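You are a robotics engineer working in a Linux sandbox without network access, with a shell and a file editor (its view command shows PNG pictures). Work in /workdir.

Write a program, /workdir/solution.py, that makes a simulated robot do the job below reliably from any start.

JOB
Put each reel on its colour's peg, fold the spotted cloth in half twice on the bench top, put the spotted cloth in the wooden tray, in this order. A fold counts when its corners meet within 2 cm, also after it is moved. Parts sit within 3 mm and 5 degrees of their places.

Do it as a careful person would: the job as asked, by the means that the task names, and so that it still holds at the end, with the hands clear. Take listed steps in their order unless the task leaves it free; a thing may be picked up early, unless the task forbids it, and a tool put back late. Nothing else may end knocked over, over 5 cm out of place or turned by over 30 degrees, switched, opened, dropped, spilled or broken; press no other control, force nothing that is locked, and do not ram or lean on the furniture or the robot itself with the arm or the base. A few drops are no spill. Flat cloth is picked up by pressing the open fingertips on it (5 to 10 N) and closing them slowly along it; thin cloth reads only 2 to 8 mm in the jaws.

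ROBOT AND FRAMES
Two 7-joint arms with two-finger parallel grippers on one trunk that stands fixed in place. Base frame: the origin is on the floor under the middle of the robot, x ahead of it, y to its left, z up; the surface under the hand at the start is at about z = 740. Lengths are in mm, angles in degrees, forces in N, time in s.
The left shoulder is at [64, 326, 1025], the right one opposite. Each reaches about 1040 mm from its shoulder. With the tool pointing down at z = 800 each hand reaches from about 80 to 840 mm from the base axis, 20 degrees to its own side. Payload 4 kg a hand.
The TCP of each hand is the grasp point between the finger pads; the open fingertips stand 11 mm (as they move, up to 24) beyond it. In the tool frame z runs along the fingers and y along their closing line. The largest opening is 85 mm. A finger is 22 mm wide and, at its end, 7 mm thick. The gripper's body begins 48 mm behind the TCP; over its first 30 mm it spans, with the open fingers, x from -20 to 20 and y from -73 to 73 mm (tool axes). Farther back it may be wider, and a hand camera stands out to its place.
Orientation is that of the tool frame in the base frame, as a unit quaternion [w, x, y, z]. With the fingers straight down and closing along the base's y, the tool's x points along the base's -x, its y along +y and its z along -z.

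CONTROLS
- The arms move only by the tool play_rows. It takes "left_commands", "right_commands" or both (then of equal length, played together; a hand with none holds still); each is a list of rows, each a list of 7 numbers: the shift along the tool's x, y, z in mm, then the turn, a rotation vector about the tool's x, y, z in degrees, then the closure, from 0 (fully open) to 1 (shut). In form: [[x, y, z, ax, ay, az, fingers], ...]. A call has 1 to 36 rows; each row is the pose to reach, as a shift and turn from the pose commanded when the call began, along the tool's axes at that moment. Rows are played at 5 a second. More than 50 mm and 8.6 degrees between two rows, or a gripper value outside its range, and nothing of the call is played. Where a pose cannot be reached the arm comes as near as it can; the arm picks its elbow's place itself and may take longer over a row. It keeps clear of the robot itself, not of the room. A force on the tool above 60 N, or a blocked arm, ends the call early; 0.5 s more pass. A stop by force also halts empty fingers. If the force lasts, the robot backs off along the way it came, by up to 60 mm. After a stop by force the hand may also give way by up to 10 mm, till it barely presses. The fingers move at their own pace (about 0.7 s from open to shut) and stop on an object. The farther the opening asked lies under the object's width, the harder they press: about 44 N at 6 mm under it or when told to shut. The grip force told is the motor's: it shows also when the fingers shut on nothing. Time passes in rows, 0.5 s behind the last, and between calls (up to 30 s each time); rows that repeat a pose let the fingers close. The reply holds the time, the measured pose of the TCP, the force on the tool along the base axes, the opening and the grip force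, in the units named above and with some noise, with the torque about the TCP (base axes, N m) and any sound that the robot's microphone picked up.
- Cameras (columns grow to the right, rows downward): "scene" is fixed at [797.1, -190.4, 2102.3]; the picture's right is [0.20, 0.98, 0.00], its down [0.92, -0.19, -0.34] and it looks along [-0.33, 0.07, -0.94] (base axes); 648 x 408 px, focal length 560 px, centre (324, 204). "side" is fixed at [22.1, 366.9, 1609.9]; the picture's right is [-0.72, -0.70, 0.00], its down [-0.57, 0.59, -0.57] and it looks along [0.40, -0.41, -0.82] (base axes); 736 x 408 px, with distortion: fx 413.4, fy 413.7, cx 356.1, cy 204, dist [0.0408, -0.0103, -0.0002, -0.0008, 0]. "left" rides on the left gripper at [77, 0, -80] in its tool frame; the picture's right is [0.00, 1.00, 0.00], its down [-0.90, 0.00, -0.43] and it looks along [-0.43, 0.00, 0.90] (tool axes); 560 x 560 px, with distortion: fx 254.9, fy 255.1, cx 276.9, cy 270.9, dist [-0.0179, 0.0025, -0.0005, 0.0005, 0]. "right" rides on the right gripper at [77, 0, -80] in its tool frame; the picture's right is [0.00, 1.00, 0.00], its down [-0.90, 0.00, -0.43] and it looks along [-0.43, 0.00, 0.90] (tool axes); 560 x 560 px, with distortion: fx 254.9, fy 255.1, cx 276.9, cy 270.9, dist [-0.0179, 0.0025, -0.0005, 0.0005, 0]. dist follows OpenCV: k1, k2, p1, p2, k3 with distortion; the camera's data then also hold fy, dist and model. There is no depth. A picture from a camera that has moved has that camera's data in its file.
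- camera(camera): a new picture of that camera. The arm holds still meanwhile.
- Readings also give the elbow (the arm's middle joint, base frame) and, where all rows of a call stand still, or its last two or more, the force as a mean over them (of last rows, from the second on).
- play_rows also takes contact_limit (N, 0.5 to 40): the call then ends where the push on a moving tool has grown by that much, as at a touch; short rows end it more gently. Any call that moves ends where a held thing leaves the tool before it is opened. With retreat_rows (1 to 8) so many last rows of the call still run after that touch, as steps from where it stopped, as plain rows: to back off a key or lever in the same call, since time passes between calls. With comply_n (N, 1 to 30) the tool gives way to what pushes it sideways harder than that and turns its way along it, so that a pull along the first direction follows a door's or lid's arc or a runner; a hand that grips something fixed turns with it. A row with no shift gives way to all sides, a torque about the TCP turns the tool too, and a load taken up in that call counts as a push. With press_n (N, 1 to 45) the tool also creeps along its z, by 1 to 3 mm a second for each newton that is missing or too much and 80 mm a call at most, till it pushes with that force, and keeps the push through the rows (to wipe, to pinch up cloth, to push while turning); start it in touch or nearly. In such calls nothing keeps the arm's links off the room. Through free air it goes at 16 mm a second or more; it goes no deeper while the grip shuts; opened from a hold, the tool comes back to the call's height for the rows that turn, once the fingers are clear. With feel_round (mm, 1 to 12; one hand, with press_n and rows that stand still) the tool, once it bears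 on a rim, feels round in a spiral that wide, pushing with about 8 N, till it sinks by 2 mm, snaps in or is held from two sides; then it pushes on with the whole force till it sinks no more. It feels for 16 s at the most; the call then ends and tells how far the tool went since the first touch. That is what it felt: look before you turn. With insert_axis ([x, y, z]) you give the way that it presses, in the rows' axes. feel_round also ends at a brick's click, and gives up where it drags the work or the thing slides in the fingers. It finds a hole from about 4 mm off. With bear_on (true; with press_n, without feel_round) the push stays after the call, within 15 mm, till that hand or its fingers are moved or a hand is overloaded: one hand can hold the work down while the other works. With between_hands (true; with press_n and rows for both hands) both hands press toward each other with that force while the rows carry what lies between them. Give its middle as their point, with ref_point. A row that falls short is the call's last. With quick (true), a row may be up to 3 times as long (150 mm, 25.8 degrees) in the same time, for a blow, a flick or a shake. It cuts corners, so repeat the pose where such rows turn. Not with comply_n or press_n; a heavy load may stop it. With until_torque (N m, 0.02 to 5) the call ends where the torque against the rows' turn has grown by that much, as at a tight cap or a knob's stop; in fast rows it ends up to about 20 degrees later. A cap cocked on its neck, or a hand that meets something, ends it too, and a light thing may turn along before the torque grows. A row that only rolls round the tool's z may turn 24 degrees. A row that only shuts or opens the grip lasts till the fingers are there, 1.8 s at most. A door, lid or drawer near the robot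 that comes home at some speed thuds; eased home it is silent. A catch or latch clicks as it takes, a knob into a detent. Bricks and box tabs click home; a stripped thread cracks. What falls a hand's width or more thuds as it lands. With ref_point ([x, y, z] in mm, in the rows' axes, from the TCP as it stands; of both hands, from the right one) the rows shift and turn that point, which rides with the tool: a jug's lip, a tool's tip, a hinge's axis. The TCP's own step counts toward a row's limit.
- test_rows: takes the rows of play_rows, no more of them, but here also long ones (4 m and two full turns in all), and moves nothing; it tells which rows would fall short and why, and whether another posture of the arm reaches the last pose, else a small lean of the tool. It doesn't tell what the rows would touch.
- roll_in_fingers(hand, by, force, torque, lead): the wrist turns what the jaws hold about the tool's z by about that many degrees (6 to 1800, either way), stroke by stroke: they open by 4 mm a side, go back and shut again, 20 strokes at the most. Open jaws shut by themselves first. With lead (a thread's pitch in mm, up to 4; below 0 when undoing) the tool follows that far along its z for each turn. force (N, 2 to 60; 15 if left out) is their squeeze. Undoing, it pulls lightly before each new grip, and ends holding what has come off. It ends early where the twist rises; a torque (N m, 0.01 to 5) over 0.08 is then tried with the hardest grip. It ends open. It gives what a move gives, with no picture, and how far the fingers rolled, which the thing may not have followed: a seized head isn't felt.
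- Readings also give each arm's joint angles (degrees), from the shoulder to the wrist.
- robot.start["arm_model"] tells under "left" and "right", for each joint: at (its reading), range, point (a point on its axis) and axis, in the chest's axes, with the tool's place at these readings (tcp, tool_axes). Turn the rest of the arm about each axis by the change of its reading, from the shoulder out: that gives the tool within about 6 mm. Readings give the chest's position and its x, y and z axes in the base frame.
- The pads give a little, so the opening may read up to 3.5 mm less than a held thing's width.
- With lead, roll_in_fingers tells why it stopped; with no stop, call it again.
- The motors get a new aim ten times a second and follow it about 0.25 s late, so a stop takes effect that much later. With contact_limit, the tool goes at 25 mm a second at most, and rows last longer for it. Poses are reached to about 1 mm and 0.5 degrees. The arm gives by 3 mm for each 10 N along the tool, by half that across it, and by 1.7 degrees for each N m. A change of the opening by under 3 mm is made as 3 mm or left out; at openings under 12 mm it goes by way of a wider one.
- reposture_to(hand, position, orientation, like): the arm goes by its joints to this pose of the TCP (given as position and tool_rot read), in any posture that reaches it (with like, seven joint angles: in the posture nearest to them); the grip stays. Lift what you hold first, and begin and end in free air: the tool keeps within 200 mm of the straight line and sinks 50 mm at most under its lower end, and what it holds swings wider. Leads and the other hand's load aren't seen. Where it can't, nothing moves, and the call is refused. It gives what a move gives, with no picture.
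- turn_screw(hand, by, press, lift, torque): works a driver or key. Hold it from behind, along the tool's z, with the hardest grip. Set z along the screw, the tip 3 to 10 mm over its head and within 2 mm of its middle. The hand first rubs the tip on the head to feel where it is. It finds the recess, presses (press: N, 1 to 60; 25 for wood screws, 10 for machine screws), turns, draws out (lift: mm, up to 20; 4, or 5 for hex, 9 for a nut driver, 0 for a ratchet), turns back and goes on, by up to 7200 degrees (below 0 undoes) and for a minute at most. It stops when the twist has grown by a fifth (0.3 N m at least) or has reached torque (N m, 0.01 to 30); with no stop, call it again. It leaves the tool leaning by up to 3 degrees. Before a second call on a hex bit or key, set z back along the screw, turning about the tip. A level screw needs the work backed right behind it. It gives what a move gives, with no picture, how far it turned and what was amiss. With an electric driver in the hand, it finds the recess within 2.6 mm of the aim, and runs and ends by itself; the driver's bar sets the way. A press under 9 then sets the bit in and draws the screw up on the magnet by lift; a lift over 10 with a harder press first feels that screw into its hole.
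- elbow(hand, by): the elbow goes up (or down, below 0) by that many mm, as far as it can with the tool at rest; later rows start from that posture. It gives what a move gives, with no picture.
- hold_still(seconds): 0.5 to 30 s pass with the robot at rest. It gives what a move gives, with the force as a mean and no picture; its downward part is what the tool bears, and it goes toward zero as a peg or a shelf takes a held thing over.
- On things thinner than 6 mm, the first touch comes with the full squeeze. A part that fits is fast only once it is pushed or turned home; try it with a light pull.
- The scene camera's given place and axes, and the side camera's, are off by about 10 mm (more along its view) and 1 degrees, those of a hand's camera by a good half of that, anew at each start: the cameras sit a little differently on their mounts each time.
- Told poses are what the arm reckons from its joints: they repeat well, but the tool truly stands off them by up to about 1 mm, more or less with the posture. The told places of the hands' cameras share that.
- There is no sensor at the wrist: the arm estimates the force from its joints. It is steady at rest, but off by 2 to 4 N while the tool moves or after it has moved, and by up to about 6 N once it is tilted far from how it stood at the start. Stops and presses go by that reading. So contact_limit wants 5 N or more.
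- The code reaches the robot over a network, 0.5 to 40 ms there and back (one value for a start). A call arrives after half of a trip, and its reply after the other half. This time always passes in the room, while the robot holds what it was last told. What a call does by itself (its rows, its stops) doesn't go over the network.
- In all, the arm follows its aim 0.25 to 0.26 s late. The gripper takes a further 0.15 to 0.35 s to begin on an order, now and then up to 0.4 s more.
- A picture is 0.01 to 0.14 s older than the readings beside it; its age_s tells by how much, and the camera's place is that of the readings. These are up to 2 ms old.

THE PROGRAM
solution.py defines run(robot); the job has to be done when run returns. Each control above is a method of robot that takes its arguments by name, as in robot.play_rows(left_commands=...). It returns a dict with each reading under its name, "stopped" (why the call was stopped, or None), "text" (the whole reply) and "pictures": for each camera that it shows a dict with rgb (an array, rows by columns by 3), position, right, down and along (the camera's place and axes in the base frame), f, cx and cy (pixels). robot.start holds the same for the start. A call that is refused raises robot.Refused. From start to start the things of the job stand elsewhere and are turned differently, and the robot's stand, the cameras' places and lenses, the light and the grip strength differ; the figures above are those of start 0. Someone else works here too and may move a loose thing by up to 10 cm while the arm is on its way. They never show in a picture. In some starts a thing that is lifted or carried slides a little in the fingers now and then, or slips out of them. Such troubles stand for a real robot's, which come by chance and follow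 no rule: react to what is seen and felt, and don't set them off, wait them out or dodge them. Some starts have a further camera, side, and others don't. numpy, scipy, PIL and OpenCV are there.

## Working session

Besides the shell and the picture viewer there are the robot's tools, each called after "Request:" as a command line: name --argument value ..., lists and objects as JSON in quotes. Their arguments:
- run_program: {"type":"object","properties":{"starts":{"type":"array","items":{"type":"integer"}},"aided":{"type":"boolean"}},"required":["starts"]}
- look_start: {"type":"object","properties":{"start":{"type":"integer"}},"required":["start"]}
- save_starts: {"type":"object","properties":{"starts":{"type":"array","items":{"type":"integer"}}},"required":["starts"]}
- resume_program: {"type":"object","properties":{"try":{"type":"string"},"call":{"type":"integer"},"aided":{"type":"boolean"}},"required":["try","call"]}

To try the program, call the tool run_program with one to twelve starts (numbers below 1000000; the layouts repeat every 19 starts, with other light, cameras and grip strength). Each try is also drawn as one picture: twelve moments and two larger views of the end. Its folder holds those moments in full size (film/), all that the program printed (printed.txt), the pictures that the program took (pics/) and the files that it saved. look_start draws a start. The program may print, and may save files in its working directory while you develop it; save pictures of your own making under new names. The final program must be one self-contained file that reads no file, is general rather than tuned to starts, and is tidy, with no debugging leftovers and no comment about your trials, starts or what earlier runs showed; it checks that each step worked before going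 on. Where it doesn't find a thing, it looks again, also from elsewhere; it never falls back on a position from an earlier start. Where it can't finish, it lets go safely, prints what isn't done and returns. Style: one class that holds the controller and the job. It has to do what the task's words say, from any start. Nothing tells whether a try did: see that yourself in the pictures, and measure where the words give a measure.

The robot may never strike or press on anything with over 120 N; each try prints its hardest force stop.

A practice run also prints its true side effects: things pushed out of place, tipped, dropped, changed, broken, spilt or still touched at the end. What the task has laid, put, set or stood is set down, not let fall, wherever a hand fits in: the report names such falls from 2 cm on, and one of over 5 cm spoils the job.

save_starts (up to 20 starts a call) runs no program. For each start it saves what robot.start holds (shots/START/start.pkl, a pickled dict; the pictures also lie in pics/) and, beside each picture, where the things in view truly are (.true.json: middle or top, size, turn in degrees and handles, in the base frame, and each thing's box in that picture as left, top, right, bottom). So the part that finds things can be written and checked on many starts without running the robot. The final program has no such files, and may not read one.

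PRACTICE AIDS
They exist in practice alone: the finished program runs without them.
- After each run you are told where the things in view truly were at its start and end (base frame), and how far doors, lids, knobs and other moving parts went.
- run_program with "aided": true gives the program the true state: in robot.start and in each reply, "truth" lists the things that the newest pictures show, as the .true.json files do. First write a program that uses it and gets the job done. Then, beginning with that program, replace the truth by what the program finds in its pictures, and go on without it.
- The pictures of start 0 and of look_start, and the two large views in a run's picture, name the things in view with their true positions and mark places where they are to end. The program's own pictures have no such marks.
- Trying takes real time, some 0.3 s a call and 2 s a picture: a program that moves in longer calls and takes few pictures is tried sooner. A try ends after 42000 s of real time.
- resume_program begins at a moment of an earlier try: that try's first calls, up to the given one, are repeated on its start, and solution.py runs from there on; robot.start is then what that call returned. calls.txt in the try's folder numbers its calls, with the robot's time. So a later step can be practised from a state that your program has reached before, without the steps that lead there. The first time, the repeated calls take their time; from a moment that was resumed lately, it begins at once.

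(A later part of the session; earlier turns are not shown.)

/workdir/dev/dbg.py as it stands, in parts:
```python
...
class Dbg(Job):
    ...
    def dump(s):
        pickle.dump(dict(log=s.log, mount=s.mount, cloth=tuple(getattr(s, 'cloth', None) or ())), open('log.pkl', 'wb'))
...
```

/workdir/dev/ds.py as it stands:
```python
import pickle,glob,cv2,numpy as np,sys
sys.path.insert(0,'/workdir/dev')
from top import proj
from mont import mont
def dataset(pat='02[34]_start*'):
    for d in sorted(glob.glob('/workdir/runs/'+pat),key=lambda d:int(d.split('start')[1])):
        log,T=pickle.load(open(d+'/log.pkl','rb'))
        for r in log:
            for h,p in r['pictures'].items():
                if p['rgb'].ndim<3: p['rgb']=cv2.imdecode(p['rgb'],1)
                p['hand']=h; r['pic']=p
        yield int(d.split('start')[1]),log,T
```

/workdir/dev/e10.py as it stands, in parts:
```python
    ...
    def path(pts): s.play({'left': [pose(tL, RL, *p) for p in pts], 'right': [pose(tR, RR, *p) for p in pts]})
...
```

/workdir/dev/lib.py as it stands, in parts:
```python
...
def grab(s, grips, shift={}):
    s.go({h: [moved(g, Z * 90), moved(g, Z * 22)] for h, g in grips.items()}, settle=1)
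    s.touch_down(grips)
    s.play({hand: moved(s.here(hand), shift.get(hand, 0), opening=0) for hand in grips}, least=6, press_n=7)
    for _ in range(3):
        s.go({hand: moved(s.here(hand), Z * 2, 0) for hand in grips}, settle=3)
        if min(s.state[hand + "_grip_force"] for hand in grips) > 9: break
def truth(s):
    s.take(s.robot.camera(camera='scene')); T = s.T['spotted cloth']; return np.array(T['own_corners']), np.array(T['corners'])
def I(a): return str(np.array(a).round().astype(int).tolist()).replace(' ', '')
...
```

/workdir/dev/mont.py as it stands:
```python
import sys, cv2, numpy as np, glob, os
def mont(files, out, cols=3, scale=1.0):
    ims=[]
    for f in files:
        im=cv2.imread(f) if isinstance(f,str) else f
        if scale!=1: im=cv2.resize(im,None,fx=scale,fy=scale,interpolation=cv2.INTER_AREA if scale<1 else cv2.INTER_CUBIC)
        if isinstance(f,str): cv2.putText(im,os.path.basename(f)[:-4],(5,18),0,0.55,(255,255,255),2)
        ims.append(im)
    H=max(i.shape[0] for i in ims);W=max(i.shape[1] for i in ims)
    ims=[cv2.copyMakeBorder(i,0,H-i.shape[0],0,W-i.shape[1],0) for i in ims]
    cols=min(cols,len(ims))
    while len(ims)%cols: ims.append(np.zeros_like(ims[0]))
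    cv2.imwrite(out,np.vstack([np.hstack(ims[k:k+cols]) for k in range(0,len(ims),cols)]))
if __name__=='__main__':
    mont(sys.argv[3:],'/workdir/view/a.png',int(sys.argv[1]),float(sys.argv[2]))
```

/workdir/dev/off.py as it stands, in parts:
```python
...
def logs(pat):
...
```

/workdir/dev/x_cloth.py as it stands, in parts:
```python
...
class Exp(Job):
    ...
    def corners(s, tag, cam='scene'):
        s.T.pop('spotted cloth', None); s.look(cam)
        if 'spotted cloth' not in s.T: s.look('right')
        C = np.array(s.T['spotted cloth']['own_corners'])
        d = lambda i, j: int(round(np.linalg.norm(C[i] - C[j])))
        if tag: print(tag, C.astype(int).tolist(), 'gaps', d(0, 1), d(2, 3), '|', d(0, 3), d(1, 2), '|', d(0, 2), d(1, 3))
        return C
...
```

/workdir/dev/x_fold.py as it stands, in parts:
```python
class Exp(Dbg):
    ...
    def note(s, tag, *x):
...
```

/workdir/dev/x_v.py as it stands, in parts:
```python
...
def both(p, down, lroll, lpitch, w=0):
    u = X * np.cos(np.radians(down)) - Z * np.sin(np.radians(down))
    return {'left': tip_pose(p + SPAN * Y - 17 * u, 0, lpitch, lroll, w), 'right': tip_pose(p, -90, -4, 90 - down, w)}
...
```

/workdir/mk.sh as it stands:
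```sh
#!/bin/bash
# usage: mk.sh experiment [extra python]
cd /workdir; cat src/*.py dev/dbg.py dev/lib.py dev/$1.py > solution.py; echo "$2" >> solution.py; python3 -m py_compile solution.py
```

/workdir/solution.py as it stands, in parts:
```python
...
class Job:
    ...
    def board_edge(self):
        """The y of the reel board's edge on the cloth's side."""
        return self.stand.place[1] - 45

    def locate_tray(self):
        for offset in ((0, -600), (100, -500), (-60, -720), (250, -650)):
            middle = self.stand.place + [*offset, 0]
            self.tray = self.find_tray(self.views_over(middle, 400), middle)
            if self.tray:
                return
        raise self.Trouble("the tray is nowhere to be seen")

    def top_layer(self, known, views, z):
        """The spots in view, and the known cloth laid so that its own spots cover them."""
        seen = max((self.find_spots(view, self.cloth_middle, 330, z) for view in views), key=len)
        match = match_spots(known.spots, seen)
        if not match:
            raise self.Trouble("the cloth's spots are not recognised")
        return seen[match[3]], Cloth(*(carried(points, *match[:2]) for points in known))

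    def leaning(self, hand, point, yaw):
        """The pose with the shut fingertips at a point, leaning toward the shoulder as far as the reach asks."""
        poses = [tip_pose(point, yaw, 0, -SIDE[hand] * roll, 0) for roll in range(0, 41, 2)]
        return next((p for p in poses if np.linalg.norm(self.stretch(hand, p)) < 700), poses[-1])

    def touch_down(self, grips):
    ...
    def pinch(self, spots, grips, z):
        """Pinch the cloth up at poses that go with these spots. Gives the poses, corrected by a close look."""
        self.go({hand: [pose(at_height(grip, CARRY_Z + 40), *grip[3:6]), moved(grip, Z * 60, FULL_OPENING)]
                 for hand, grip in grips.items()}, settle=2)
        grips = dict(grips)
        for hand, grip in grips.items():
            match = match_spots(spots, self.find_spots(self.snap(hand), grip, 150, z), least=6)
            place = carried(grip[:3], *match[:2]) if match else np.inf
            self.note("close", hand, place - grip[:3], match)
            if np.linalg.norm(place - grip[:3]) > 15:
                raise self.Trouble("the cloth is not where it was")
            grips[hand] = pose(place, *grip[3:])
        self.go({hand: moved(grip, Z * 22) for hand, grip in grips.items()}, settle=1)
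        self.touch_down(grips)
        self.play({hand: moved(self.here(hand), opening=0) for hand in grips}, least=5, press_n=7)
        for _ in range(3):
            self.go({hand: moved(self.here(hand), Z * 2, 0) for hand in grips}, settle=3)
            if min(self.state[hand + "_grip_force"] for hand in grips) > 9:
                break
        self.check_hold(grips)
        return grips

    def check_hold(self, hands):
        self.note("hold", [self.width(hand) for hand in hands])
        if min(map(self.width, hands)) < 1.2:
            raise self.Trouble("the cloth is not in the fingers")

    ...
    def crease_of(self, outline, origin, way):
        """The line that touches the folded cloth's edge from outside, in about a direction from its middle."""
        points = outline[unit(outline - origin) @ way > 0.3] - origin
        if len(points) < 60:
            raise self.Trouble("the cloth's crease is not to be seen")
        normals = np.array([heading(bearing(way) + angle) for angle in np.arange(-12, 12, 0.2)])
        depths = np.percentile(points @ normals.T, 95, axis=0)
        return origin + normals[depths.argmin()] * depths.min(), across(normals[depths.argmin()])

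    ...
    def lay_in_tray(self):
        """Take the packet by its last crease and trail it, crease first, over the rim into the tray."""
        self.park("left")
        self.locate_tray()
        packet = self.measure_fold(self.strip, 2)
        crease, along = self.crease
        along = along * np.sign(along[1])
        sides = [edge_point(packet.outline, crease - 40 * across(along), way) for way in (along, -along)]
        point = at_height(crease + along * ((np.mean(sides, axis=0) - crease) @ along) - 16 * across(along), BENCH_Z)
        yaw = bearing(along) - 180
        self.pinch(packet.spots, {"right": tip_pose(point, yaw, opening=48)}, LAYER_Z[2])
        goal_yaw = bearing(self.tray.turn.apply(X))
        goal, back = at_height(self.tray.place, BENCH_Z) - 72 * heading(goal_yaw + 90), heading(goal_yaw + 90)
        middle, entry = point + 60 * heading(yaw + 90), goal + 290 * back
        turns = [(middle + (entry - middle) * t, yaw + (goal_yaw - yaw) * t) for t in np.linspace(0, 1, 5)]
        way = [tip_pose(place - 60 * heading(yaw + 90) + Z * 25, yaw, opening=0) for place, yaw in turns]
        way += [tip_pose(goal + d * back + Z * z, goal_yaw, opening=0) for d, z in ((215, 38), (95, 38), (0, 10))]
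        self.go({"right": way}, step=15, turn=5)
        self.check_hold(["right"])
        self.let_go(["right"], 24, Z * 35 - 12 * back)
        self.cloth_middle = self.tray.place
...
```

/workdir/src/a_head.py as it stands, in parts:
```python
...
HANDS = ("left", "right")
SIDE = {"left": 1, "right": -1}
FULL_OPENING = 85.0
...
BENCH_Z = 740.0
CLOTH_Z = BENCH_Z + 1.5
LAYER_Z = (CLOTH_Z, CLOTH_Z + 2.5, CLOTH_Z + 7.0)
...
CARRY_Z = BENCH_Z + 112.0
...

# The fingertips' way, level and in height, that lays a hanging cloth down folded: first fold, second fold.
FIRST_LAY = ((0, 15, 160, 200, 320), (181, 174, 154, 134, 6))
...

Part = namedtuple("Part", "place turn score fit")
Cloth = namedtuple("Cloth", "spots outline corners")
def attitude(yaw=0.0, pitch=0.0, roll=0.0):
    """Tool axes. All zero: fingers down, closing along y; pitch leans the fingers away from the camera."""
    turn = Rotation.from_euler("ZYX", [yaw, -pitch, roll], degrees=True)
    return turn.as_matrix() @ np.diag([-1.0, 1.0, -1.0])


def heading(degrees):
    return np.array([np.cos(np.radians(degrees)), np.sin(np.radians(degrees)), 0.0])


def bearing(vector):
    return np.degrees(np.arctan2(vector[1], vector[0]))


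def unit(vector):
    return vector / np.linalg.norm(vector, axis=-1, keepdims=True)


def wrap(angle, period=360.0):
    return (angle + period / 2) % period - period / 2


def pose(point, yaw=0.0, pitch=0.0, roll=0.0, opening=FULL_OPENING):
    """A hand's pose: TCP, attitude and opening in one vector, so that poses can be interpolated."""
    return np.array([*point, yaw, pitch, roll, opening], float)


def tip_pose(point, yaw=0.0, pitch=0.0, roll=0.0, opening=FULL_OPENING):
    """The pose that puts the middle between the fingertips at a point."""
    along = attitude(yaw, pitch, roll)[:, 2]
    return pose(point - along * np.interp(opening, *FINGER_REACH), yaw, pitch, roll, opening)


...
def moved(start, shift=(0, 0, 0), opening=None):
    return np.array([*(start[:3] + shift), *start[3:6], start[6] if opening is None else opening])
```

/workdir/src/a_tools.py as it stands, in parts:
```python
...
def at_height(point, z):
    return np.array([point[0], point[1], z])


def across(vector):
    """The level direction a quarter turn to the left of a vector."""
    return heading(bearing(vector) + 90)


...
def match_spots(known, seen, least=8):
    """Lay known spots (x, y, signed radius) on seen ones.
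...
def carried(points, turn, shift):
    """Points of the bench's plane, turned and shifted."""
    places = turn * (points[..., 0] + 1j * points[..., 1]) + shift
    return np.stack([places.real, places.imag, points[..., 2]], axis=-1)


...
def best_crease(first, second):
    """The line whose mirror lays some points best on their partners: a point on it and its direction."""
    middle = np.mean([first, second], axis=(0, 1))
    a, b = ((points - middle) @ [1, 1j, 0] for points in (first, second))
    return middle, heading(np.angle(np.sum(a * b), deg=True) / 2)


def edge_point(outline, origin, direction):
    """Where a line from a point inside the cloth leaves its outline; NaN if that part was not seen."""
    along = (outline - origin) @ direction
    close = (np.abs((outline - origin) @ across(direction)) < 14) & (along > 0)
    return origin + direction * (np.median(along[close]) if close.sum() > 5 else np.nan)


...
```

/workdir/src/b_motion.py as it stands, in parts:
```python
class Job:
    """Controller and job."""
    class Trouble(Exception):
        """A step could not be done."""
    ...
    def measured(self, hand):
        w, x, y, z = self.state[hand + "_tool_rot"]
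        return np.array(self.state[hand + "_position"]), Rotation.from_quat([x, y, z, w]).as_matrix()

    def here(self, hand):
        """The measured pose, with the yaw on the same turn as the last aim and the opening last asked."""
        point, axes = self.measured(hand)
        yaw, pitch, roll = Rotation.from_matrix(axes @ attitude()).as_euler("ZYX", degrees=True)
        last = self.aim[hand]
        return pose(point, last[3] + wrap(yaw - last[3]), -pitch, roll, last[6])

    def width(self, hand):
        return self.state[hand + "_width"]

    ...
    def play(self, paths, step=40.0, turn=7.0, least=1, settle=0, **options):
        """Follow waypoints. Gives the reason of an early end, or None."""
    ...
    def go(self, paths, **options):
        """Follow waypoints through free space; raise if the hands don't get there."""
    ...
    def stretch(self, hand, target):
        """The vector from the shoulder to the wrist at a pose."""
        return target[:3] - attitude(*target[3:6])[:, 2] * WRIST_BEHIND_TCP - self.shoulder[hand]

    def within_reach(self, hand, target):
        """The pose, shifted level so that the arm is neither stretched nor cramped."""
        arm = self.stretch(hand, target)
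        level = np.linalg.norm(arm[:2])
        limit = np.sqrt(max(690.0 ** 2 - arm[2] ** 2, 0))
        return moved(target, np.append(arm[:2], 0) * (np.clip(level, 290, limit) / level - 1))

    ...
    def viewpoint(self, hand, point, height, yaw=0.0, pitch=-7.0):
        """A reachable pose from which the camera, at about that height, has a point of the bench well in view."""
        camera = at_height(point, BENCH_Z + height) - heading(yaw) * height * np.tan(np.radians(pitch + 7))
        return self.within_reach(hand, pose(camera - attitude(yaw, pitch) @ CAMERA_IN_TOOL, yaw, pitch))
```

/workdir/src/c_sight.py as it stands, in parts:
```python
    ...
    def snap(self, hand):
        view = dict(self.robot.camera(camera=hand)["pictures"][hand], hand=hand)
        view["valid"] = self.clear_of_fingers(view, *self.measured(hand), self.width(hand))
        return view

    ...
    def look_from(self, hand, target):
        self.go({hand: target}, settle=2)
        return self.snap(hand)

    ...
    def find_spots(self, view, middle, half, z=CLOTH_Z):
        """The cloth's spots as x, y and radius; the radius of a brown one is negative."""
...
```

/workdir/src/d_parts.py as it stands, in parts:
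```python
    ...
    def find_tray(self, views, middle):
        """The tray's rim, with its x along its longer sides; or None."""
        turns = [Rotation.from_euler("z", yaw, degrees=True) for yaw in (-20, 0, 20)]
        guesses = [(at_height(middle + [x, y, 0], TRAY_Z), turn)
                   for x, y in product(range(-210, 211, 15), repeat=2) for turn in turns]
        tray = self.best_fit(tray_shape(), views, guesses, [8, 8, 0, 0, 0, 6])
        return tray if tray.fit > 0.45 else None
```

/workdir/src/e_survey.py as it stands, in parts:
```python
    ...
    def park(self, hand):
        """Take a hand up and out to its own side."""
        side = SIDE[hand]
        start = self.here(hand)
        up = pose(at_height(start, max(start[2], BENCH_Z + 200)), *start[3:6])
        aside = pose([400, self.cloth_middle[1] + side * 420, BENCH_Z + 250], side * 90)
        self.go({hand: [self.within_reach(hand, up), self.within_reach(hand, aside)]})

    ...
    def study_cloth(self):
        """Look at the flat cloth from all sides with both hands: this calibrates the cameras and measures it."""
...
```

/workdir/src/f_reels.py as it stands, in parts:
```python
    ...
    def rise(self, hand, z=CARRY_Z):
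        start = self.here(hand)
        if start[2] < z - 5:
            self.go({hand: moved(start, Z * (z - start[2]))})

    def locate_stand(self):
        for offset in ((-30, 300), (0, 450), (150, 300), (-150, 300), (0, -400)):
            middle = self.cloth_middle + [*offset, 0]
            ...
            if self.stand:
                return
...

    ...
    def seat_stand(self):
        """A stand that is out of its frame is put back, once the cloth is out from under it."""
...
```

```bash
cd /workdir && cp src/g_cloth.py dev/old_g_cloth.txt && python3 - <<'EOF'
h=open('src/a_head.py').read()
a=h.index("# The fingertips' way, level and in height"); b=h.index('Part = namedtuple')
h=h[:a]+'''# The fingertips' way, level and in height, that lays the hanging cloth down folded once.
FIRST_LAY = ((0, 15, 160, 200, 320), (181, 174, 154, 134, 6))
# How the middle line is pinched: its shift from the middle, the grips' distance from the hems, the opening.
RIDGE_BIAS, RIDGE_INSET, RIDGE_OPENING = 5.0, 17.0, 38.0
# The raised hem's height, the attitude of the hand that clamps it, and the way of its lower finger under the hem.
TENT_HEIGHT = 95.0
CLAMP_ATTITUDE, CLAMP_OPENING = (-104, -22, 50), 54.0
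CLAMP_WAY = ((-51, -80, 42), (-54, -52, 12), (-9, -52, 12), (-12, -104, 12))
# From the clamp's fingertips: the other hand along the hem, and the cloth's corner along the strip and the hem.
HEM_SPAN, CLAMPED_CORNER = 122.0, np.array([-34.0, -41.0, 0.0])
# Ways of the clamp's fingertips, ahead and in height, with the cloth's slope in the jaws:
# one lays the hanging strip's lower half down, the other brings the hem back onto it.
SECOND_DRAG = ((15, 275, 70), (110, 245, 70), (175, 195, 70), (240, 130, 70))
SECOND_LAY = ((85, 108, 62), (35, 68, 55), (10, 35, 52), (0, 14, 52))
# How far inside and outside the packet's crease the fingers come down.
NOSE_INSIDE, NOSE_OUTSIDE = 35.0, 8.0

'''+h[b:]
open('src/a_head.py','w').write(h)
EOF
cat > src/g_cloth.py <<'EOF'

    # ------------------------------------------------------------------ handling the cloth

    def views_over(self, point, height=330, yaws=(-20, -110)):
        if abs(self.here("right")[3] - yaws[0]) > abs(self.here("right")[3] - yaws[-1]):
            yaws = yaws[::-1]
        self.rise("right")
        return [self.look_from("right", self.viewpoint("right", point, height, yaw)) for yaw in yaws]

    def board_edge(self):
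        """The y of the reel board's edge on the cloth's side."""
        return self.stand.place[1] - 45

    def locate_tray(self):
        for offset in ((0, -600), (100, -500), (-60, -720), (250, -650)):
            middle = self.stand.place + [*offset, 0]
            self.tray = self.find_tray(self.views_over(middle, 400), middle)
            if self.tray:
                return
        raise self.Trouble("the tray is nowhere to be seen")

    def top_layer(self, views, z, half=330):
        """The spots in view, and the flat cloth laid so that its own spots cover them."""
        seen = max((self.find_spots(view, self.cloth_middle, half, z) for view in views), key=len)
        match = match_spots(self.cloth.spots, seen)
        if not match:
            raise self.Trouble("the cloth's spots are not recognised")
        return seen[match[3]], Cloth(*(carried(points, *match[:2]) for points in self.cloth))

    def leaning(self, hand, point, yaw):
        """The pose with the shut fingertips at a point, leaning toward the shoulder as far as the reach asks.

        It leans sideways first, since that keeps a crease in the jaws level.
        """
        side = np.sign((point - self.shoulder[hand]) @ heading(yaw + 90))
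        poses = [tip_pose(point, yaw, max(lean - 28, 0), side * min(lean, 28), 0) for lean in range(60)]
        return next((p for p in poses if np.linalg.norm(self.stretch(hand, p)) < 700), poses[-1])

    def room_ahead(self, hand, target):
        """How far a pose has to move ahead so that the wrist just keeps clear of the shoulder."""
        x, y, z = self.stretch(hand, target)
        return np.sqrt(max(264.0 ** 2 - y * y - z * z, 0)) - x

    def touch_down(self, grips):
        self.go({hand: moved(grip, Z * 4) for hand, grip in grips.items()}, step=6)
        self.play({hand: self.here(hand) for hand in grips}, least=6, press_n=7)

    def pinch(self, spots, grips, z, drift=(0, 0, 0)):
        """Pinch the cloth up at poses that go with these spots; the hands drift by so much while they shut."""
        self.go({hand: [pose(at_height(grip, CARRY_Z + 15), *grip[3:6]), moved(grip, Z * 60, FULL_OPENING)]
                 for hand, grip in grips.items()}, settle=2)
        grips = dict(grips)
        for hand, grip in grips.items():
            match = match_spots(spots, self.find_spots(self.snap(hand), grip, 150, z), least=6)
            place = carried(grip[:3], *match[:2]) if match else np.inf
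            self.note("close", hand, place - grip[:3], match)
            if np.linalg.norm(place - grip[:3]) > 15:
                raise self.Trouble("the cloth is not where it was")
            grips[hand] = pose(place, *grip[3:])
        self.go({hand: moved(grip, Z * 22) for hand, grip in grips.items()}, settle=1)
        self.touch_down(grips)
        self.play({hand: moved(self.here(hand), drift, 0) for hand in grips}, least=5, press_n=7)
        for _ in range(3):
            self.go({hand: moved(self.here(hand), Z * 2, 0) for hand in grips}, settle=3)
            if min(self.state[hand + "_grip_force"] for hand in grips) > 9:
                break
        self.check_hold(grips)

    def check_hold(self, hands):
        self.note("hold", [self.width(hand) for hand in hands])
        if min(map(self.width, hands)) < 0.35:
            raise self.Trouble("the cloth is not in the fingers")

    def let_go(self, hand, opening, shift):
        """Open a little and draw the fingers off the crease."""
        self.go({hand: moved(self.aim[hand], opening=opening)}, settle=1)
        self.go({hand: moved(self.aim[hand], shift)}, step=11)
        self.go({hand: self.within_reach(hand, moved(self.aim[hand], Z * 80))})

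    # ------------------------------------------------------------------ the first fold

    def carry_ridge(self, way, half, **options):
        """Carry the cloth's middle line, held at both ends, through (middle, yaw) pairs."""
        self.go({hand: [self.leaning(hand, point - SIDE[hand] * half * heading(yaw), yaw) for point, yaw in way]
                 for hand in HANDS}, **options)
        self.check_hold(HANDS)

    def fold_once(self):
        """Lift the cloth by the ends of its middle line and lay it down, the crease on the left.

        The left hand keeps hold of the crease's near end, whose place on the bench is given.
        """
        _, cloth = self.top_layer(self.views_over(self.cloth_middle), CLOTH_Z)
        middle, ahead = best_crease(cloth.corners[[0, 3]], cloth.corners[[1, 2]])
        middle = at_height(middle - RIDGE_BIAS * across(ahead), BENCH_Z)
        ends = [edge_point(cloth.outline, middle, way) - RIDGE_INSET * way for way in (-ahead, ahead)]
        grips = {hand: tip_pose(end, bearing(ahead), opening=RIDGE_OPENING) for hand, end in zip(HANDS, ends)}
        self.pinch(cloth.spots, grips, CLOTH_Z)
        near, far = (at_height(self.here(hand), BENCH_Z) for hand in HANDS)
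        middle, half, yaw = (near + far) / 2, np.linalg.norm(far - near) / 2, bearing(far - near)
        length, top = FIRST_LAY[0][-1], FIRST_LAY[1][0]
        end = np.array([max(self.stand.place[0] - 15, 490), self.board_edge() - 40, BENCH_Z])
        start = end - length * Y
        self.carry_ridge([(middle + Z * z, yaw) for z in (40, top)], half, step=18)
        self.carry_ridge([(middle + (start - middle) * t + Z * (top + 12 * min(1, 3 * t)), yaw * (1 - t))
                          for t in np.linspace(0.2, 1, 5)], half, step=25, settle=3)
        self.carry_ridge([(start + Y * d + Z * np.interp(d, *FIRST_LAY), 0) for d in np.linspace(0, length, 22)],
                         half, step=30)
        self.note("laid")
        out = max(self.room_ahead("right", self.clamp_pose(end - half * X + point)) for point in CLAMP_WAY)
        self.carry_ridge([(end + X * d + Z * 9, 0) for d in np.linspace(0, max(out, 1), 5)], half, step=20)
        self.let_go("right", 16, Z * 32 + Y * 15)
        self.note("fold1")
        return end + X * (max(out, 1) - half)

    # ------------------------------------------------------------------ the second fold

    def clamp_pose(self, point, opening=CLAMP_OPENING):
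        """The right hand's pose with the tip of its lower finger at a point."""
        return tip_pose(point + attitude(*CLAMP_ATTITUDE)[:, 1] * opening / 2, *CLAMP_ATTITUDE, opening)

    def clamp_hem(self, held):
        """Raise the near hem by the held end of the crease, run a finger under it to the corners, and clamp both."""
        self.go({"left": [tip_pose(held + t * np.array([0, -5, TENT_HEIGHT]), 0, 0, -45 * t, 0) for t in (0.3, 0.6, 1)]},
                step=15, settle=3)
        self.check_hold(["left"])
        self.note("tent", held)
        way = [self.clamp_pose(held + point) for point in CLAMP_WAY]
        self.go({"right": [pose(held + [40, -250, 130], -100, -20, 20), way[0], way[1]]}, settle=2)
        self.note("snap")
        self.go({"right": way[2]}, step=11, settle=1)
        self.note("snap")
        self.go({"right": way[3]}, step=11, settle=1)
        self.go({"right": self.clamp_pose(held + CLAMP_WAY[-1] + [2, -2, 3], 0)}, least=6, settle=4)
        self.note("clamped")
        self.check_hold(HANDS)

    def hem_poses(self, point, slope, opening=0):
        """Both hands' poses that hold the hem along y, the clamp's tips at a point, the cloth sloping down ahead."""
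        crease = point + HEM_SPAN * Y - RIDGE_INSET * attitude(0, 90 - slope)[:, 2]
        pitch, roll = (np.interp(point[2] - BENCH_Z, (14, 70, 125), angles) for angles in ((-10, -25, -62), (-45, -55, -76)))
        return {"left": tip_pose(crease, 0, pitch, roll, opening), "right": tip_pose(point, -90, -4, 90 - slope, opening)}

    def carry_hem(self, origin, way, **options):
        poses = [self.hem_poses(origin + X * ahead + Z * height, slope) for ahead, height, slope in way]
        self.go({hand: [pair[hand] for pair in poses] for hand in HANDS}, **options)
        self.check_hold(HANDS)

    def fold_again(self, held):
        """Hang the strip from its near hem, lay its lower half down, and bring the hem back onto the other one."""
        self.clamp_hem(held)
        self.carry_hem(held + CLAMP_WAY[-1] * (X + Y), ((0, 110, 45), (30, 210, 60), (30, 290, 70)), step=20)
        start = np.array([self.stand.place[0] - 110, self.board_edge() - 230, BENCH_Z])
        start += X * max(0, self.room_ahead("right", self.hem_poses(start + [80, 0, 50], 52)["right"]))
        self.carry_hem(start, [(0, 292, 70)], step=25, settle=4)
        self.note("hang", start)
        self.carry_hem(start, SECOND_DRAG, step=25, settle=2)
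        self.cloth_middle = start + [130, 50, 0]
        _, lower = self.top_layer([self.snap("right")], LAYER_Z[1], 100)
        self.note("drag", start, lower)
        goal = at_height(lower.corners[3] + [2, -6, 0], BENCH_Z) - CLAMPED_CORNER
        self.carry_hem(goal, SECOND_LAY[:2], step=18)
        self.carry_hem(goal, SECOND_LAY[2:], step=10, settle=2)
        self.cloth_middle = goal + [70, 45, 0]
        self.note("down", goal)
        self.go(self.hem_poses(goal + Z * 16, 52, 16), settle=1)
        self.go({hand: moved(self.aim[hand], -45 * attitude(*self.aim[hand][3:6])[:, 2]) for hand in HANDS}, step=10)
        self.go({hand: moved(self.aim[hand], [30, SIDE[hand] * 30, 90]) for hand in HANDS})
        self.park("left")
        self.note("fold2")

    # ------------------------------------------------------------------ into the tray

    def crease_of(self, outline, origin, way):
        """The line that touches the folded cloth's edge from outside, in about a direction from its middle.

        Gives a point on it and its outward normal.
        """
        points = outline[unit(outline - origin) @ way > 0.3] - origin
        if len(points) < 60:
            raise self.Trouble("the cloth's crease is not to be seen")
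        normals = np.array([heading(bearing(way) + angle) for angle in np.arange(-12, 12, 0.2)])
        depths = np.percentile(points @ normals.T, 95, axis=0)
        return origin + normals[depths.argmin()] * depths.min(), normals[depths.argmin()]

    def lay_in_tray(self):
        """Take the packet by its last crease and trail it, crease first, over the rim into the tray."""
        self.locate_tray()
        z = LAYER_Z[2]
        views = self.views_over(self.cloth_middle, 240)
        spots, top = self.top_layer(views, z, 200)
        outline = np.concatenate([self.outline(view, spots, z) for view in views])
        nose, ahead = self.crease_of(outline, at_height(spots.mean(0), z), unit(top.corners[2] - top.corners[1]))
        sides = [edge_point(outline, nose - 40 * ahead, way * across(ahead)) for way in (1, -1)]
        nose = at_height(nose + across(ahead) * ((np.mean(sides, axis=0) - nose) @ across(ahead)), BENCH_Z)
        opening = NOSE_INSIDE + NOSE_OUTSIDE
        grip = tip_pose(nose + ahead * (NOSE_OUTSIDE - opening / 2), bearing(ahead) - 90, opening=opening)
        self.note("packet", top)
        self.pinch(spots, {"right": grip}, z, -ahead * opening / 2)
        self.note("nose")
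        inward = self.tray.turn.apply(-Y)
        goal = at_height(self.tray.place, BENCH_Z) + (75 - NOSE_INSIDE) * inward
        way = trailing_way(at_height(self.here("right"), BENCH_Z), ahead, goal, inward)
        heights = [np.interp(np.linalg.norm(point - goal), (0, 95, 235, 280), (12, 55, 55, 30)) for point, _ in way]
        poses = [tip_pose(point + Z * height, yaw - 90, opening=0) for (point, yaw), height in zip(way, heights)]
        for part in np.array_split(poses, 3):
            self.go({"right": part}, step=16, turn=6)
            self.check_hold(["right"])
            self.note("trail")
        self.let_go("right", 24, Z * 35 + 12 * inward)
        self.cloth_middle = self.tray.place
EOF
cat >> src/a_tools.py <<'EOF'


def trailing_way(nose, ahead, goal, inward, length=45.0, step=8.0):
    """Points and yaws along which a thing that trails behind its nose comes to a goal, facing inward, unpushed."""
    way, yaw, entry = [], bearing(ahead), goal - 290 * inward
    middle = nose - length * ahead
    for _ in range(200):
        beside = (middle - goal) @ across(inward)
        target = entry if abs(beside) > 50 else middle - beside * across(inward) + 45 * inward
        nose = nose + step * heading(yaw + np.clip(1.6 * wrap(bearing(target - middle) - yaw), -70, 70))
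        yaw += wrap(bearing(nose - middle) - yaw)
        middle = nose - length * heading(yaw)
        way.append((nose, yaw))
        if (goal - nose) @ inward < step / 2 and abs(beside) < 50:
            break
    return way
EOF
python3 - <<'EOF'
import sys; sys.path.insert(0,'/workdir/dev')
from off import *
im=np.full((420,1260,3),255,np.uint8)
for k,(stand,tray,ty,xs) in enumerate([((385,60),(329,-539),0,415),((485,10),(441,-555),-10,440),((435,160),(436,-404),15,350)]):
    yb=stand[1]-45; nose=np.array([xs+78+150-35,yb-185,740.]); inward=heading(ty-90); goal=np.array([*tray,740.])+40*inward
    px=lambda p:(int(k*420+20+(yb+20-p[1])*.5),int((820-p[0])*.6*5/6+40))
    box=lambda c,yaw,a,b:np.array([px(c+i*a*heading(yaw)+j*b*heading(yaw+90)) for i,j in((1,1),(1,-1),(-1,-1),(-1,1))])
    cv2.polylines(im,[box(np.array([*tray,740.]),ty,112,127)],1,(0,0,255),2)
    w=trailing_way(nose,X,goal,inward); print(len(w),w[-1],goal,min(y for _,y in w))
    for p,y in w[::6]+w[-1:]: cv2.polylines(im,[box(p-50*heading(y),y,65,90)],1,(200,120,0),1); cv2.circle(im,px(p),2,(0,0,0),-1)
cv2.imwrite('/workdir/view/a.png',im)
EOF
```

```text
79 (array([ 329.2, -579. ,  740. ]), np.float64(-90.15264874047571)) [ 329. -579.  740.] -165.13430158617481
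62 (array([ 434. , -595.3,  740. ]), np.float64(-100.1728833101237)) [ 434.1 -594.4  740. ] -160.02001922601198
65 (array([ 445.7, -439.1,  740. ]), np.float64(-75.08065841045018)) [ 446.4 -442.6  740. ] -163.79193064608984
```

View /workdir/view/a.png

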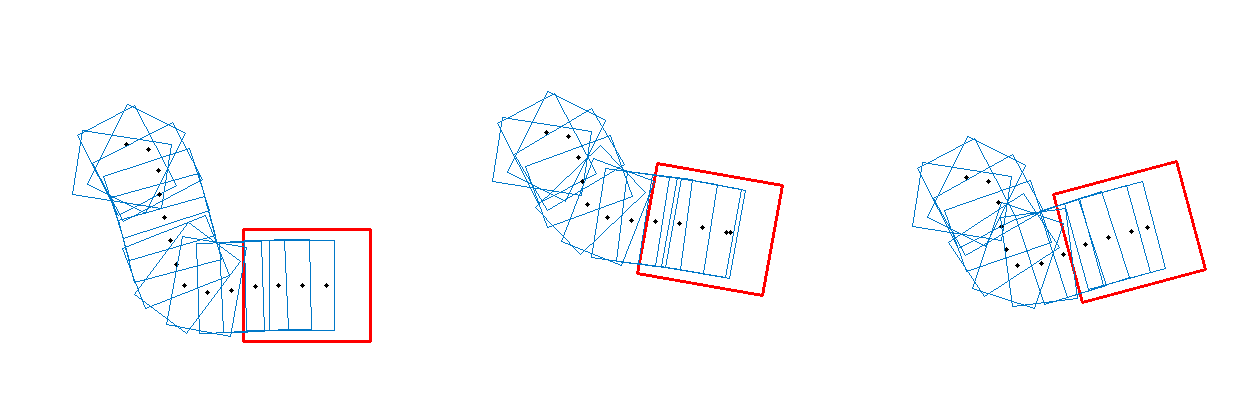

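```bash
cd /workdir && cat > dev/x_w.py <<'EOF'
class W(Dbg):
    def gap(s, turn=0):
        C = truth(s)[0]; g = max(np.linalg.norm(a - b) for a, b in combinations(C, 2))
        return f"G{g:.0f}{I(carried(C[[0, 2, 3]] - C[1], np.exp(-1j * np.radians(turn)), 0)[:, :2])}"
    def note(s, tag, *a):
        p = lambda *t: print(*t, end=' ')
        if tag == 'hold': s.ws.append(min(a[0]))
        if tag == 'snap': s.snap('right')
        if tag == 'fold1': C = truth(s)[0]; p('F1' + I((C[[1, 2]] - C[[0, 3]])[:, :2]))
        if tag == 'tent': p('T' + I(truth(s)[0][0, :2] - a[0][:2]))
        if tag == 'clamped': s.snap('right'); C = truth(s)[0]; t, R = s.measured('right'); p('C' + I(((C[:2] - t) @ R - [0, 0, 24])[:, [0, 2]]))
        if tag == 'drag': C = truth(s)[0]; p('D' + I((C[3] - a[0])[:2]) + 'e' + I((C[[2, 3]] - a[1].corners[3])[:, :2]))
        if tag == 'down':
            try: s.est = s.top_layer([s.snap('right')], LAYER_Z[2], 70)[1].corners[1]
            except Job.Trouble: s.est = np.full(3, -999.)
        if tag == 'fold2': C = truth(s)[0]; p('est' + I((C[1] - s.est)[:2]), 'F2', s.gap())
        if tag == 'nose': s.snap('right'); p('N', s.width('right'))
        if tag == 'trail': s.snap('right'); p(s.gap().split('[')[0])
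def run(robot):
    s = W(robot); s.reels = {}; s.ws = []
    if 'VARIANTS' in globals():
        key = round(float(np.dot(robot.start['pictures']['scene']['position'], [1, 3, 7])), 1)
        v = VARIANTS[KEYS.get(key, 0) % len(VARIANTS)]; print(str(v).replace("'", '').replace(' ', ''), end=' '); globals().update(v)
    try:
        s.study_cloth(); s.locate_stand(); s.seat_stand(); s.park('left')
        s.fold_again(s.fold_once())
        if globals().get('TR', 1):
            s.lay_in_tray(); print('TR', s.gap(-90), I(np.array(s.T['spotted cloth']['centre']) - s.tray.place), end=' ')
            s.views_over(s.tray.place, 230, (-90,))
    except Job.Trouble as e:
        import traceback; print('TROUBLE', e, [f.name + str(f.lineno) for f in traceback.extract_tb(e.__traceback__)[1:-1]], s.state['text'][:260] if 'reach' in str(e) else '')
    finally: s.dump(); print('wmin', min(s.ws, default=0))
EOF
./mk.sh x_w
```

```text
(no output)
```

Request:
run_program --starts '[0,1,3,5,15,18]' --aided true

```text
start 0: the program ran to its end; ended at 119 s after 64 calls; force stops 0; side effects: cover cloth is still touched; picture: runs/072_start0/film.png
truly, at the start (base frame, mm): red waxed thread reel middle [431.0, 271.0, 769.0], turned -25.0 degrees; yellow waxed thread reel middle [553.0, 245.0, 769.0], turned -90.0 degrees; blue waxed thread reel middle [354.0, 322.0, 754.0], turned 174.0 degrees; green waxed thread reel middle [299.0, 238.0, 769.0], turned -101.0 degrees; black waxed thread reel middle [426.0, 216.0, 769.0], turned -104.0 degrees; spotted cloth middle [501.0, -94.0, 741.0], its own corners [[370.0, 112.0, 741.0], [327.0, -248.0, 741.0], [624.0, -292.0, 741.0], [667.0, 68.0, 742.0]], 100% lying open; bench top top [635.0,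 -155.0, 740.0], turned -90.0 degrees; sewing tray top [391.0, -423.0, 745.0], turned -95.0 degrees; reel board middle [435.0, 200.0, 747.0], turned -90.0 degrees; reel stand middle [435.0, 160.0, 771.0], turned -90.0 degrees; wooden tray middle [391.0, -423.0, 752.0], turned -95.0 degrees
truly, at the end (base frame, mm): red waxed thread reel middle [431.0, 271.0, 769.0], turned -25.0 degrees; yellow waxed thread reel middle [553.0, 245.0, 769.0], turned -90.0 degrees; blue waxed thread reel middle [354.0, 322.0, 754.0], turned 174.0 degrees; green waxed thread reel middle [299.0, 238.0, 769.0], turned -101.0 degrees; black waxed thread reel middle [426.0, 216.0, 769.0], turned -104.0 degrees; spotted cloth middle [473.0, 17.0, 757.0], its own corners [[308.0, -52.0, 741.0], [315.0, -47.0, 745.0], [614.0, -74.0, 743.0], [608.0, -68.0, 741.0]], 47% lying open; bench top top [635.0, -155.0, 740.0], turned -90.0 degrees; sewing tray top [391.0, -423.0, 745.0], turned -95.0 degrees; reel stand middle [435.0, 160.0, 771.0], turned -90.0 degrees; reel board middle [435.0, 200.0, 747.0], turned -90.0 degrees; wooden tray middle [391.0, -423.0, 752.0], turned -95.0 degrees
F1[[7,2],[6,-5]] T[-55,-127] TROUBLE a move ended early (out of reach) ['fold_again1174', 'clamp_hem1152'] clock: 119.2
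left_position: [363.0, 87.1, 852.2]
left_tool_rot: [-0.001, -0.002, 0.924, -0.383]
left_force: [-0.1, -0.6, -1.2]
left_ft_torque: [0.27, 0.15, 0.11]
left_width: 2.4
left_grip_force: 43.9
left_joint angles: [-37.3, 54.3, -63.1, 131.8, 14.8, 8.0, 15
wmin 2.4

start 1: the program ran to its end; ended at 165 s after 93 calls; force stops 0; side effects: none; picture: runs/072_start1/film.png
truly, at the start (base frame, mm): red waxed thread reel middle [313.0, 4.0, 754.0], turned -89.0 degrees; yellow waxed thread reel middle [478.0, 118.0, 769.0], turned -160.0 degrees; blue waxed thread reel middle [329.0, 127.0, 760.0], turned -171.0 degrees; green waxed thread reel middle [423.0, 154.0, 764.0], turned 129.0 degrees; black waxed thread reel middle [534.0, 74.0, 769.0], turned -113.0 degrees; spotted cloth middle [568.0, -244.0, 741.0], its own corners [[479.0, -20.0, 757.0], [368.0, -361.0, 741.0], [650.0, -462.0, 741.0], [761.0, -118.0, 742.0]], 100% lying open; bench top top [685.0, -305.0, 740.0], turned -90.0 degrees; sewing tray top [491.0, -572.0, 745.0], turned -90.0 degrees; reel stand middle [485.0, 10.0, 771.0], turned -90.0 degrees; reel board middle [485.0, 50.0, 747.0], turned -90.0 degrees; wooden tray middle [491.0, -572.0, 752.0], turned -90.0 degrees
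truly, at the end (base frame, mm): red waxed thread reel middle [313.0, 4.0, 754.0], turned -89.0 degrees; yellow waxed thread reel middle [478.0, 118.0, 769.0], turned -160.0 degrees; blue waxed thread reel middle [329.0, 127.0, 760.0], turned -171.0 degrees; green waxed thread reel middle [423.0, 154.0, 764.0], turned 129.0 degrees; black waxed thread reel middle [534.0, 74.0, 769.0], turned -113.0 degrees; spotted cloth middle [592.0, -215.0, 748.0], its own corners [[523.0, -310.0, 742.0], [541.0, -308.0, 749.0], [541.0, -310.0, 741.0], [538.0, -304.0, 742.0]], 27% lying open; bench top top [685.0, -305.0, 740.0], turned -90.0 degrees; sewing tray top [491.0, -572.0, 745.0], turned -90.0 degrees; reel board middle [485.0, 50.0, 747.0], turned -90.0 degrees; reel stand middle [485.0, 10.0, 771.0], turned -90.0 degrees; wooden tray middle [491.0, -572.0, 752.0], turned -90.0 degrees
F1[[6,4],[7,-5]] T[-57,-128] C[[-45,-35],[-38,-32]] D[97,-38]e[[4,-3],[0,3]] est[1540,691] F2 G19[[-18,-2],[0,-2],[-3,4]] TROUBLE the cloth's spots are not recognised ['lay_in_tray1214'] 
wmin 2.4

start 3: the program ran to its end; ended at 202 s after 117 calls; force stops 0; side effects: none; picture: runs/072_start3/film.png
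truly, at the start (base frame, mm): red waxed thread reel middle [385.0, 145.0, 769.0], turned -90.0 degrees; yellow waxed thread reel middle [543.0, 57.0, 760.0], turned -76.0 degrees; blue waxed thread reel middle [217.0, 138.0, 754.0], turned -93.0 degrees; green waxed thread reel middle [313.0, 200.0, 760.0], turned -44.0 degrees; black waxed thread reel middle [444.0, 145.0, 769.0], turned -90.0 degrees; spotted cloth middle [462.0, -204.0, 741.0], its own corners [[321.0, -5.0, 741.0], [295.0, -366.0, 741.0], [594.0, -396.0, 741.0], [620.0, -35.0, 742.0]], 100% lying open; bench top top [585.0, -255.0, 740.0], turned -90.0 degrees; sewing tray top [384.0, -513.0, 745.0], turned -85.0 degrees; reel stand middle [385.0, 60.0, 771.0], turned -90.0 degrees; reel board middle [385.0, 100.0, 747.0], turned -90.0 degrees; wooden tray middle [384.0, -513.0, 752.0], turned -85.0 degrees
truly, at the end (base frame, mm): red waxed thread reel middle [385.0, 145.0, 769.0], turned -90.0 degrees; yellow waxed thread reel middle [543.0, 57.0, 760.0], turned -76.0 degrees; blue waxed thread reel middle [217.0, 138.0, 754.0], turned -93.0 degrees; green waxed thread reel middle [313.0, 200.0, 760.0], turned -44.0 degrees; black waxed thread reel middle [444.0, 145.0, 769.0], turned -90.0 degrees; spotted cloth middle [399.0, -505.0, 751.0], its own corners [[324.0, -422.0, 749.0], [320.0, -444.0, 751.0], [315.0, -419.0, 746.0], [334.0, -420.0, 749.0]], 28% lying open; bench top top [585.0, -255.0, 740.0], turned -90.0 degrees; sewing tray top [384.0, -513.0, 745.0], turned -85.0 degrees; wooden tray middle [384.0, -513.0, 752.0], turned -85.0 degrees; teal t-shirt middle [579.0, -746.0, 772.0], its own corners (two of the hem, then the upper outer ends) [[492.0, -753.0, 742.0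], [564.0, -741.0, 741.0], [624.0, -844.0, 741.0], [520.0, -670.0, 741.0]], the middle of its top edge [666.0, -769.0, 742.0], 21% lying open; reel board middle [385.0, 100.0, 747.0], turned -90.0 degrees; reel stand middle [385.0, 60.0, 771.0], turned -90.0 degrees
F1[[6,2],[6,-6]] T[-57,-127] C[[-45,-32],[-37,-32]] D[91,-30]e[[9,-15],[-1,1]] est[1522,754] F2 G19[[-9,-7],[4,-16],[-6,0]] N 3.7 G19 G19 G29 TR G28[[-22,4],[-25,-5],[-24,14]] [18,10,-14] wmin 2.2

start 5: the program ran to its end; ended at 162 s after 95 calls; force stops 0; side effects: none; picture: runs/072_start5/film.png
truly, at the start (base frame, mm): red waxed thread reel middle [266.0, 134.0, 769.0], turned -95.0 degrees; yellow waxed thread reel middle [543.0, 94.0, 760.0], turned 155.0 degrees; blue waxed thread reel middle [252.0, 218.0, 755.0], turned -180.0 degrees; green waxed thread reel middle [361.0, 220.0, 754.0], turned -11.0 degrees; black waxed thread reel middle [444.0, 145.0, 769.0], turned -90.0 degrees; spotted cloth middle [450.0, -199.0, 741.0], its own corners [[318.0, 7.0, 741.0], [276.0, -354.0, 741.0], [573.0, -397.0, 741.0], [615.0, -37.0, 742.0]], 100% lying open; bench top top [585.0, -255.0, 740.0], turned -90.0 degrees; sewing tray top [329.0, -539.0, 745.0], turned -91.0 degrees; reel stand middle [385.0, 60.0, 771.0], turned -90.0 degrees; reel board middle [385.0, 100.0, 747.0], turned -90.0 degrees; wooden tray middle [329.0, -539.0, 752.0], turned -91.0 degrees
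truly, at the end (base frame, mm): red waxed thread reel middle [266.0, 134.0, 769.0], turned -95.0 degrees; yellow waxed thread reel middle [543.0, 94.0, 760.0], turned 155.0 degrees; blue waxed thread reel middle [252.0, 218.0, 755.0], turned -180.0 degrees; green waxed thread reel middle [361.0, 220.0, 754.0], turned -11.0 degrees; black waxed thread reel middle [444.0, 145.0, 769.0], turned -90.0 degrees; spotted cloth middle [572.0, -161.0, 746.0], its own corners [[507.0, -260.0, 744.0], [522.0, -257.0, 747.0], [511.0, -256.0, 741.0], [512.0, -251.0, 743.0]], 27% lying open; bench top top [585.0, -255.0, 740.0], turned -90.0 degrees; sewing tray top [329.0, -539.0, 745.0], turned -91.0 degrees; reel board middle [385.0, 100.0, 747.0], turned -90.0 degrees; reel stand middle [385.0, 60.0, 771.0], turned -90.0 degrees
F1[[7,4],[6,-5]] T[-56,-128] C[[-44,-34],[-36,-31]] D[88,-36]e[[0,-5],[0,0]] est[1521,742] F2 G16[[-15,-3],[-11,1],[-10,6]] TROUBLE the cloth is not where it was ['lay_in_tray1222'] 
wmin 2.3

start 15: the program ran to its end; ended at 125 s after 64 calls; force stops 0; side effects: cover cloth is still touched; picture: runs/072_start15/film.png
truly, at the start (base frame, mm): red waxed thread reel middle [535.0, 245.0, 769.0], turned -90.0 degrees; yellow waxed thread reel middle [579.0, 317.0, 755.0], turned -11.0 degrees; blue waxed thread reel middle [427.0, 211.0, 769.0], turned -176.0 degrees; green waxed thread reel middle [480.0, 211.0, 769.0], turned 164.0 degrees; black waxed thread reel middle [666.0, 222.0, 769.0], turned -171.0 degrees; spotted cloth middle [588.0, -108.0, 741.0], its own corners [[496.0, 115.0, 751.0], [390.0, -228.0, 741.0], [673.0, -325.0, 741.0], [779.0, 21.0, 742.0]], 100% lying open; bench top top [735.0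, -155.0, 740.0], turned -90.0 degrees; sewing tray top [511.0, -425.0, 745.0], turned -93.0 degrees; reel stand middle [535.0, 160.0, 771.0], turned -90.0 degrees; reel board middle [535.0, 200.0, 747.0], turned -90.0 degrees; wooden tray middle [511.0, -425.0, 752.0], turned -93.0 degrees
truly, at the end (base frame, mm): red waxed thread reel middle [535.0, 245.0, 769.0], turned -90.0 degrees; yellow waxed thread reel middle [579.0, 317.0, 755.0], turned -11.0 degrees; blue waxed thread reel middle [427.0, 211.0, 769.0], turned -176.0 degrees; green waxed thread reel middle [480.0, 211.0, 769.0], turned 164.0 degrees; black waxed thread reel middle [666.0, 222.0, 769.0], turned -171.0 degrees; spotted cloth middle [496.0, 14.0, 757.0], its own corners [[332.0, -51.0, 741.0], [339.0, -48.0, 743.0], [637.0, -78.0, 743.0], [632.0, -72.0, 741.0]], 46% lying open; bench top top [735.0, -155.0, 740.0], turned -90.0 degrees; sewing tray top [511.0, -425.0, 745.0], turned -93.0 degrees; reel stand middle [535.0, 160.0, 771.0], turned -90.0 degrees; reel board middle [535.0, 200.0, 747.0], turned -90.0 degrees; wooden tray middle [511.0, -425.0, 752.0], turned -93.0 degrees
F1[[7,0],[6,-6]] T[-55,-126] TROUBLE a move ended early (out of reach) ['fold_again1174', 'clamp_hem1152'] clock: 124.6
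left_position: [386.9, 87.0, 851.6]
left_tool_rot: [0.002, -0.002, 0.924, -0.382]
left_force: [-1.3, 0.6, 0.8]
left_ft_torque: [-0.03, -0.26, 0.19]
left_width: 2.0
left_grip_force: 38.0
left_joint angles: [-39.6, 96.5, -103.9, 127.7, 85.1, 60.1, 9
wmin 2.0

start 18: the program ran to its end; ended at 198 s after 116 calls; force stops 0; side effects: none; picture: runs/072_start18/film.png
truly, at the start (base frame, mm): red waxed thread reel middle [535.0, 95.0, 769.0], turned -90.0 degrees; yellow waxed thread reel middle [538.0, 173.0, 754.0], turned -1.0 degrees; blue waxed thread reel middle [379.0, 146.0, 760.0], turned 69.0 degrees; green waxed thread reel middle [647.0, 77.0, 769.0], turned -173.0 degrees; black waxed thread reel middle [459.0, 117.0, 769.0], turned -6.0 degrees; spotted cloth middle [526.0, -290.0, 742.0], its own corners [[465.0, -55.0, 741.0], [313.0, -384.0, 740.0], [586.0, -471.0, 795.0], [733.0, -188.0, 742.0]], 100% lying open; bench top top [735.0, -305.0, 740.0], turned -90.0 degrees; sewing tray top [497.0, -576.0, 745.0], turned -95.0 degrees; reel stand middle [535.0, 10.0, 771.0], turned -90.0 degrees; reel board middle [535.0, 50.0, 747.0], turned -90.0 degrees; wooden tray middle [497.0, -576.0, 752.0], turned -95.0 degrees
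truly, at the end (base frame, mm): red waxed thread reel middle [535.0, 95.0, 769.0], turned -90.0 degrees; yellow waxed thread reel middle [538.0, 173.0, 754.0], turned -1.0 degrees; blue waxed thread reel middle [379.0, 146.0, 760.0], turned 69.0 degrees; green waxed thread reel middle [647.0, 77.0, 769.0], turned -173.0 degrees; black waxed thread reel middle [459.0, 117.0, 769.0], turned -6.0 degrees; spotted cloth middle [490.0, -578.0, 750.0], its own corners [[397.0, -510.0, 748.0], [398.0, -521.0, 752.0], [403.0, -503.0, 746.0], [412.0, -505.0, 748.0]], 26% lying open; bench top top [735.0, -305.0, 740.0], turned -90.0 degrees; sewing tray top [497.0, -576.0, 745.0], turned -95.0 degrees; wooden tray middle [497.0, -576.0, 752.0], turned -95.0 degrees; teal t-shirt middle [729.0, -796.0, 772.0], its own corners (two of the hem, then the upper outer ends) [[642.0, -803.0, 742.0], [714.0, -791.0, 741.0], [775.0, -894.0, 741.0], [670.0, -720.0, 741.0]], the middle of its top edge [816.0, -819.0, 742.0], 21% lying open; reel board middle [535.0, 50.0, 747.0], turned -90.0 degrees; reel stand middle [535.0, 10.0, 771.0], turned -90.0 degrees
F1[[6,3],[5,-10]] T[-56,-128] C[[-44,-32],[-36,-31]] D[81,-31]e[[1,-7],[0,3]] est[1525,695] F2 G12[[-10,-4],[-4,-2],[-5,7]] N 7.2 G13 G15 G22 TR G22[[-11,-1],[-18,5],[-16,14]] [-4,0,-15] wmin 2.3
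```

```bash
cd /workdir && python3 - <<'EOF'
import sys; sys.path.insert(0,'/workdir/dev')
from off import *
from mont import mont
ims=[]
for n,s,L in logs('072*'):
    if n in(3,18): ims+=[v['rgb'][60:460,80:480,::-1].copy() for v in L[-8:]]
mont(ims,'/workdir/view/a.png',4,1)
EOF
grep -h -A25 TROUBLE runs/072_start0/printed.txt | tail -3; sed -n 1152p solution.py
```

```text
left_grip_force: 43.9
left_joint angles: [-37.3, 54.3, -63.1, 131.8, 14.8, 8.0, 15
wmin 2.4
        self.go({"right": [pose(held + [40, -250, 130], -100, -20, 20), way[0], way[1]]}, settle=2)
```

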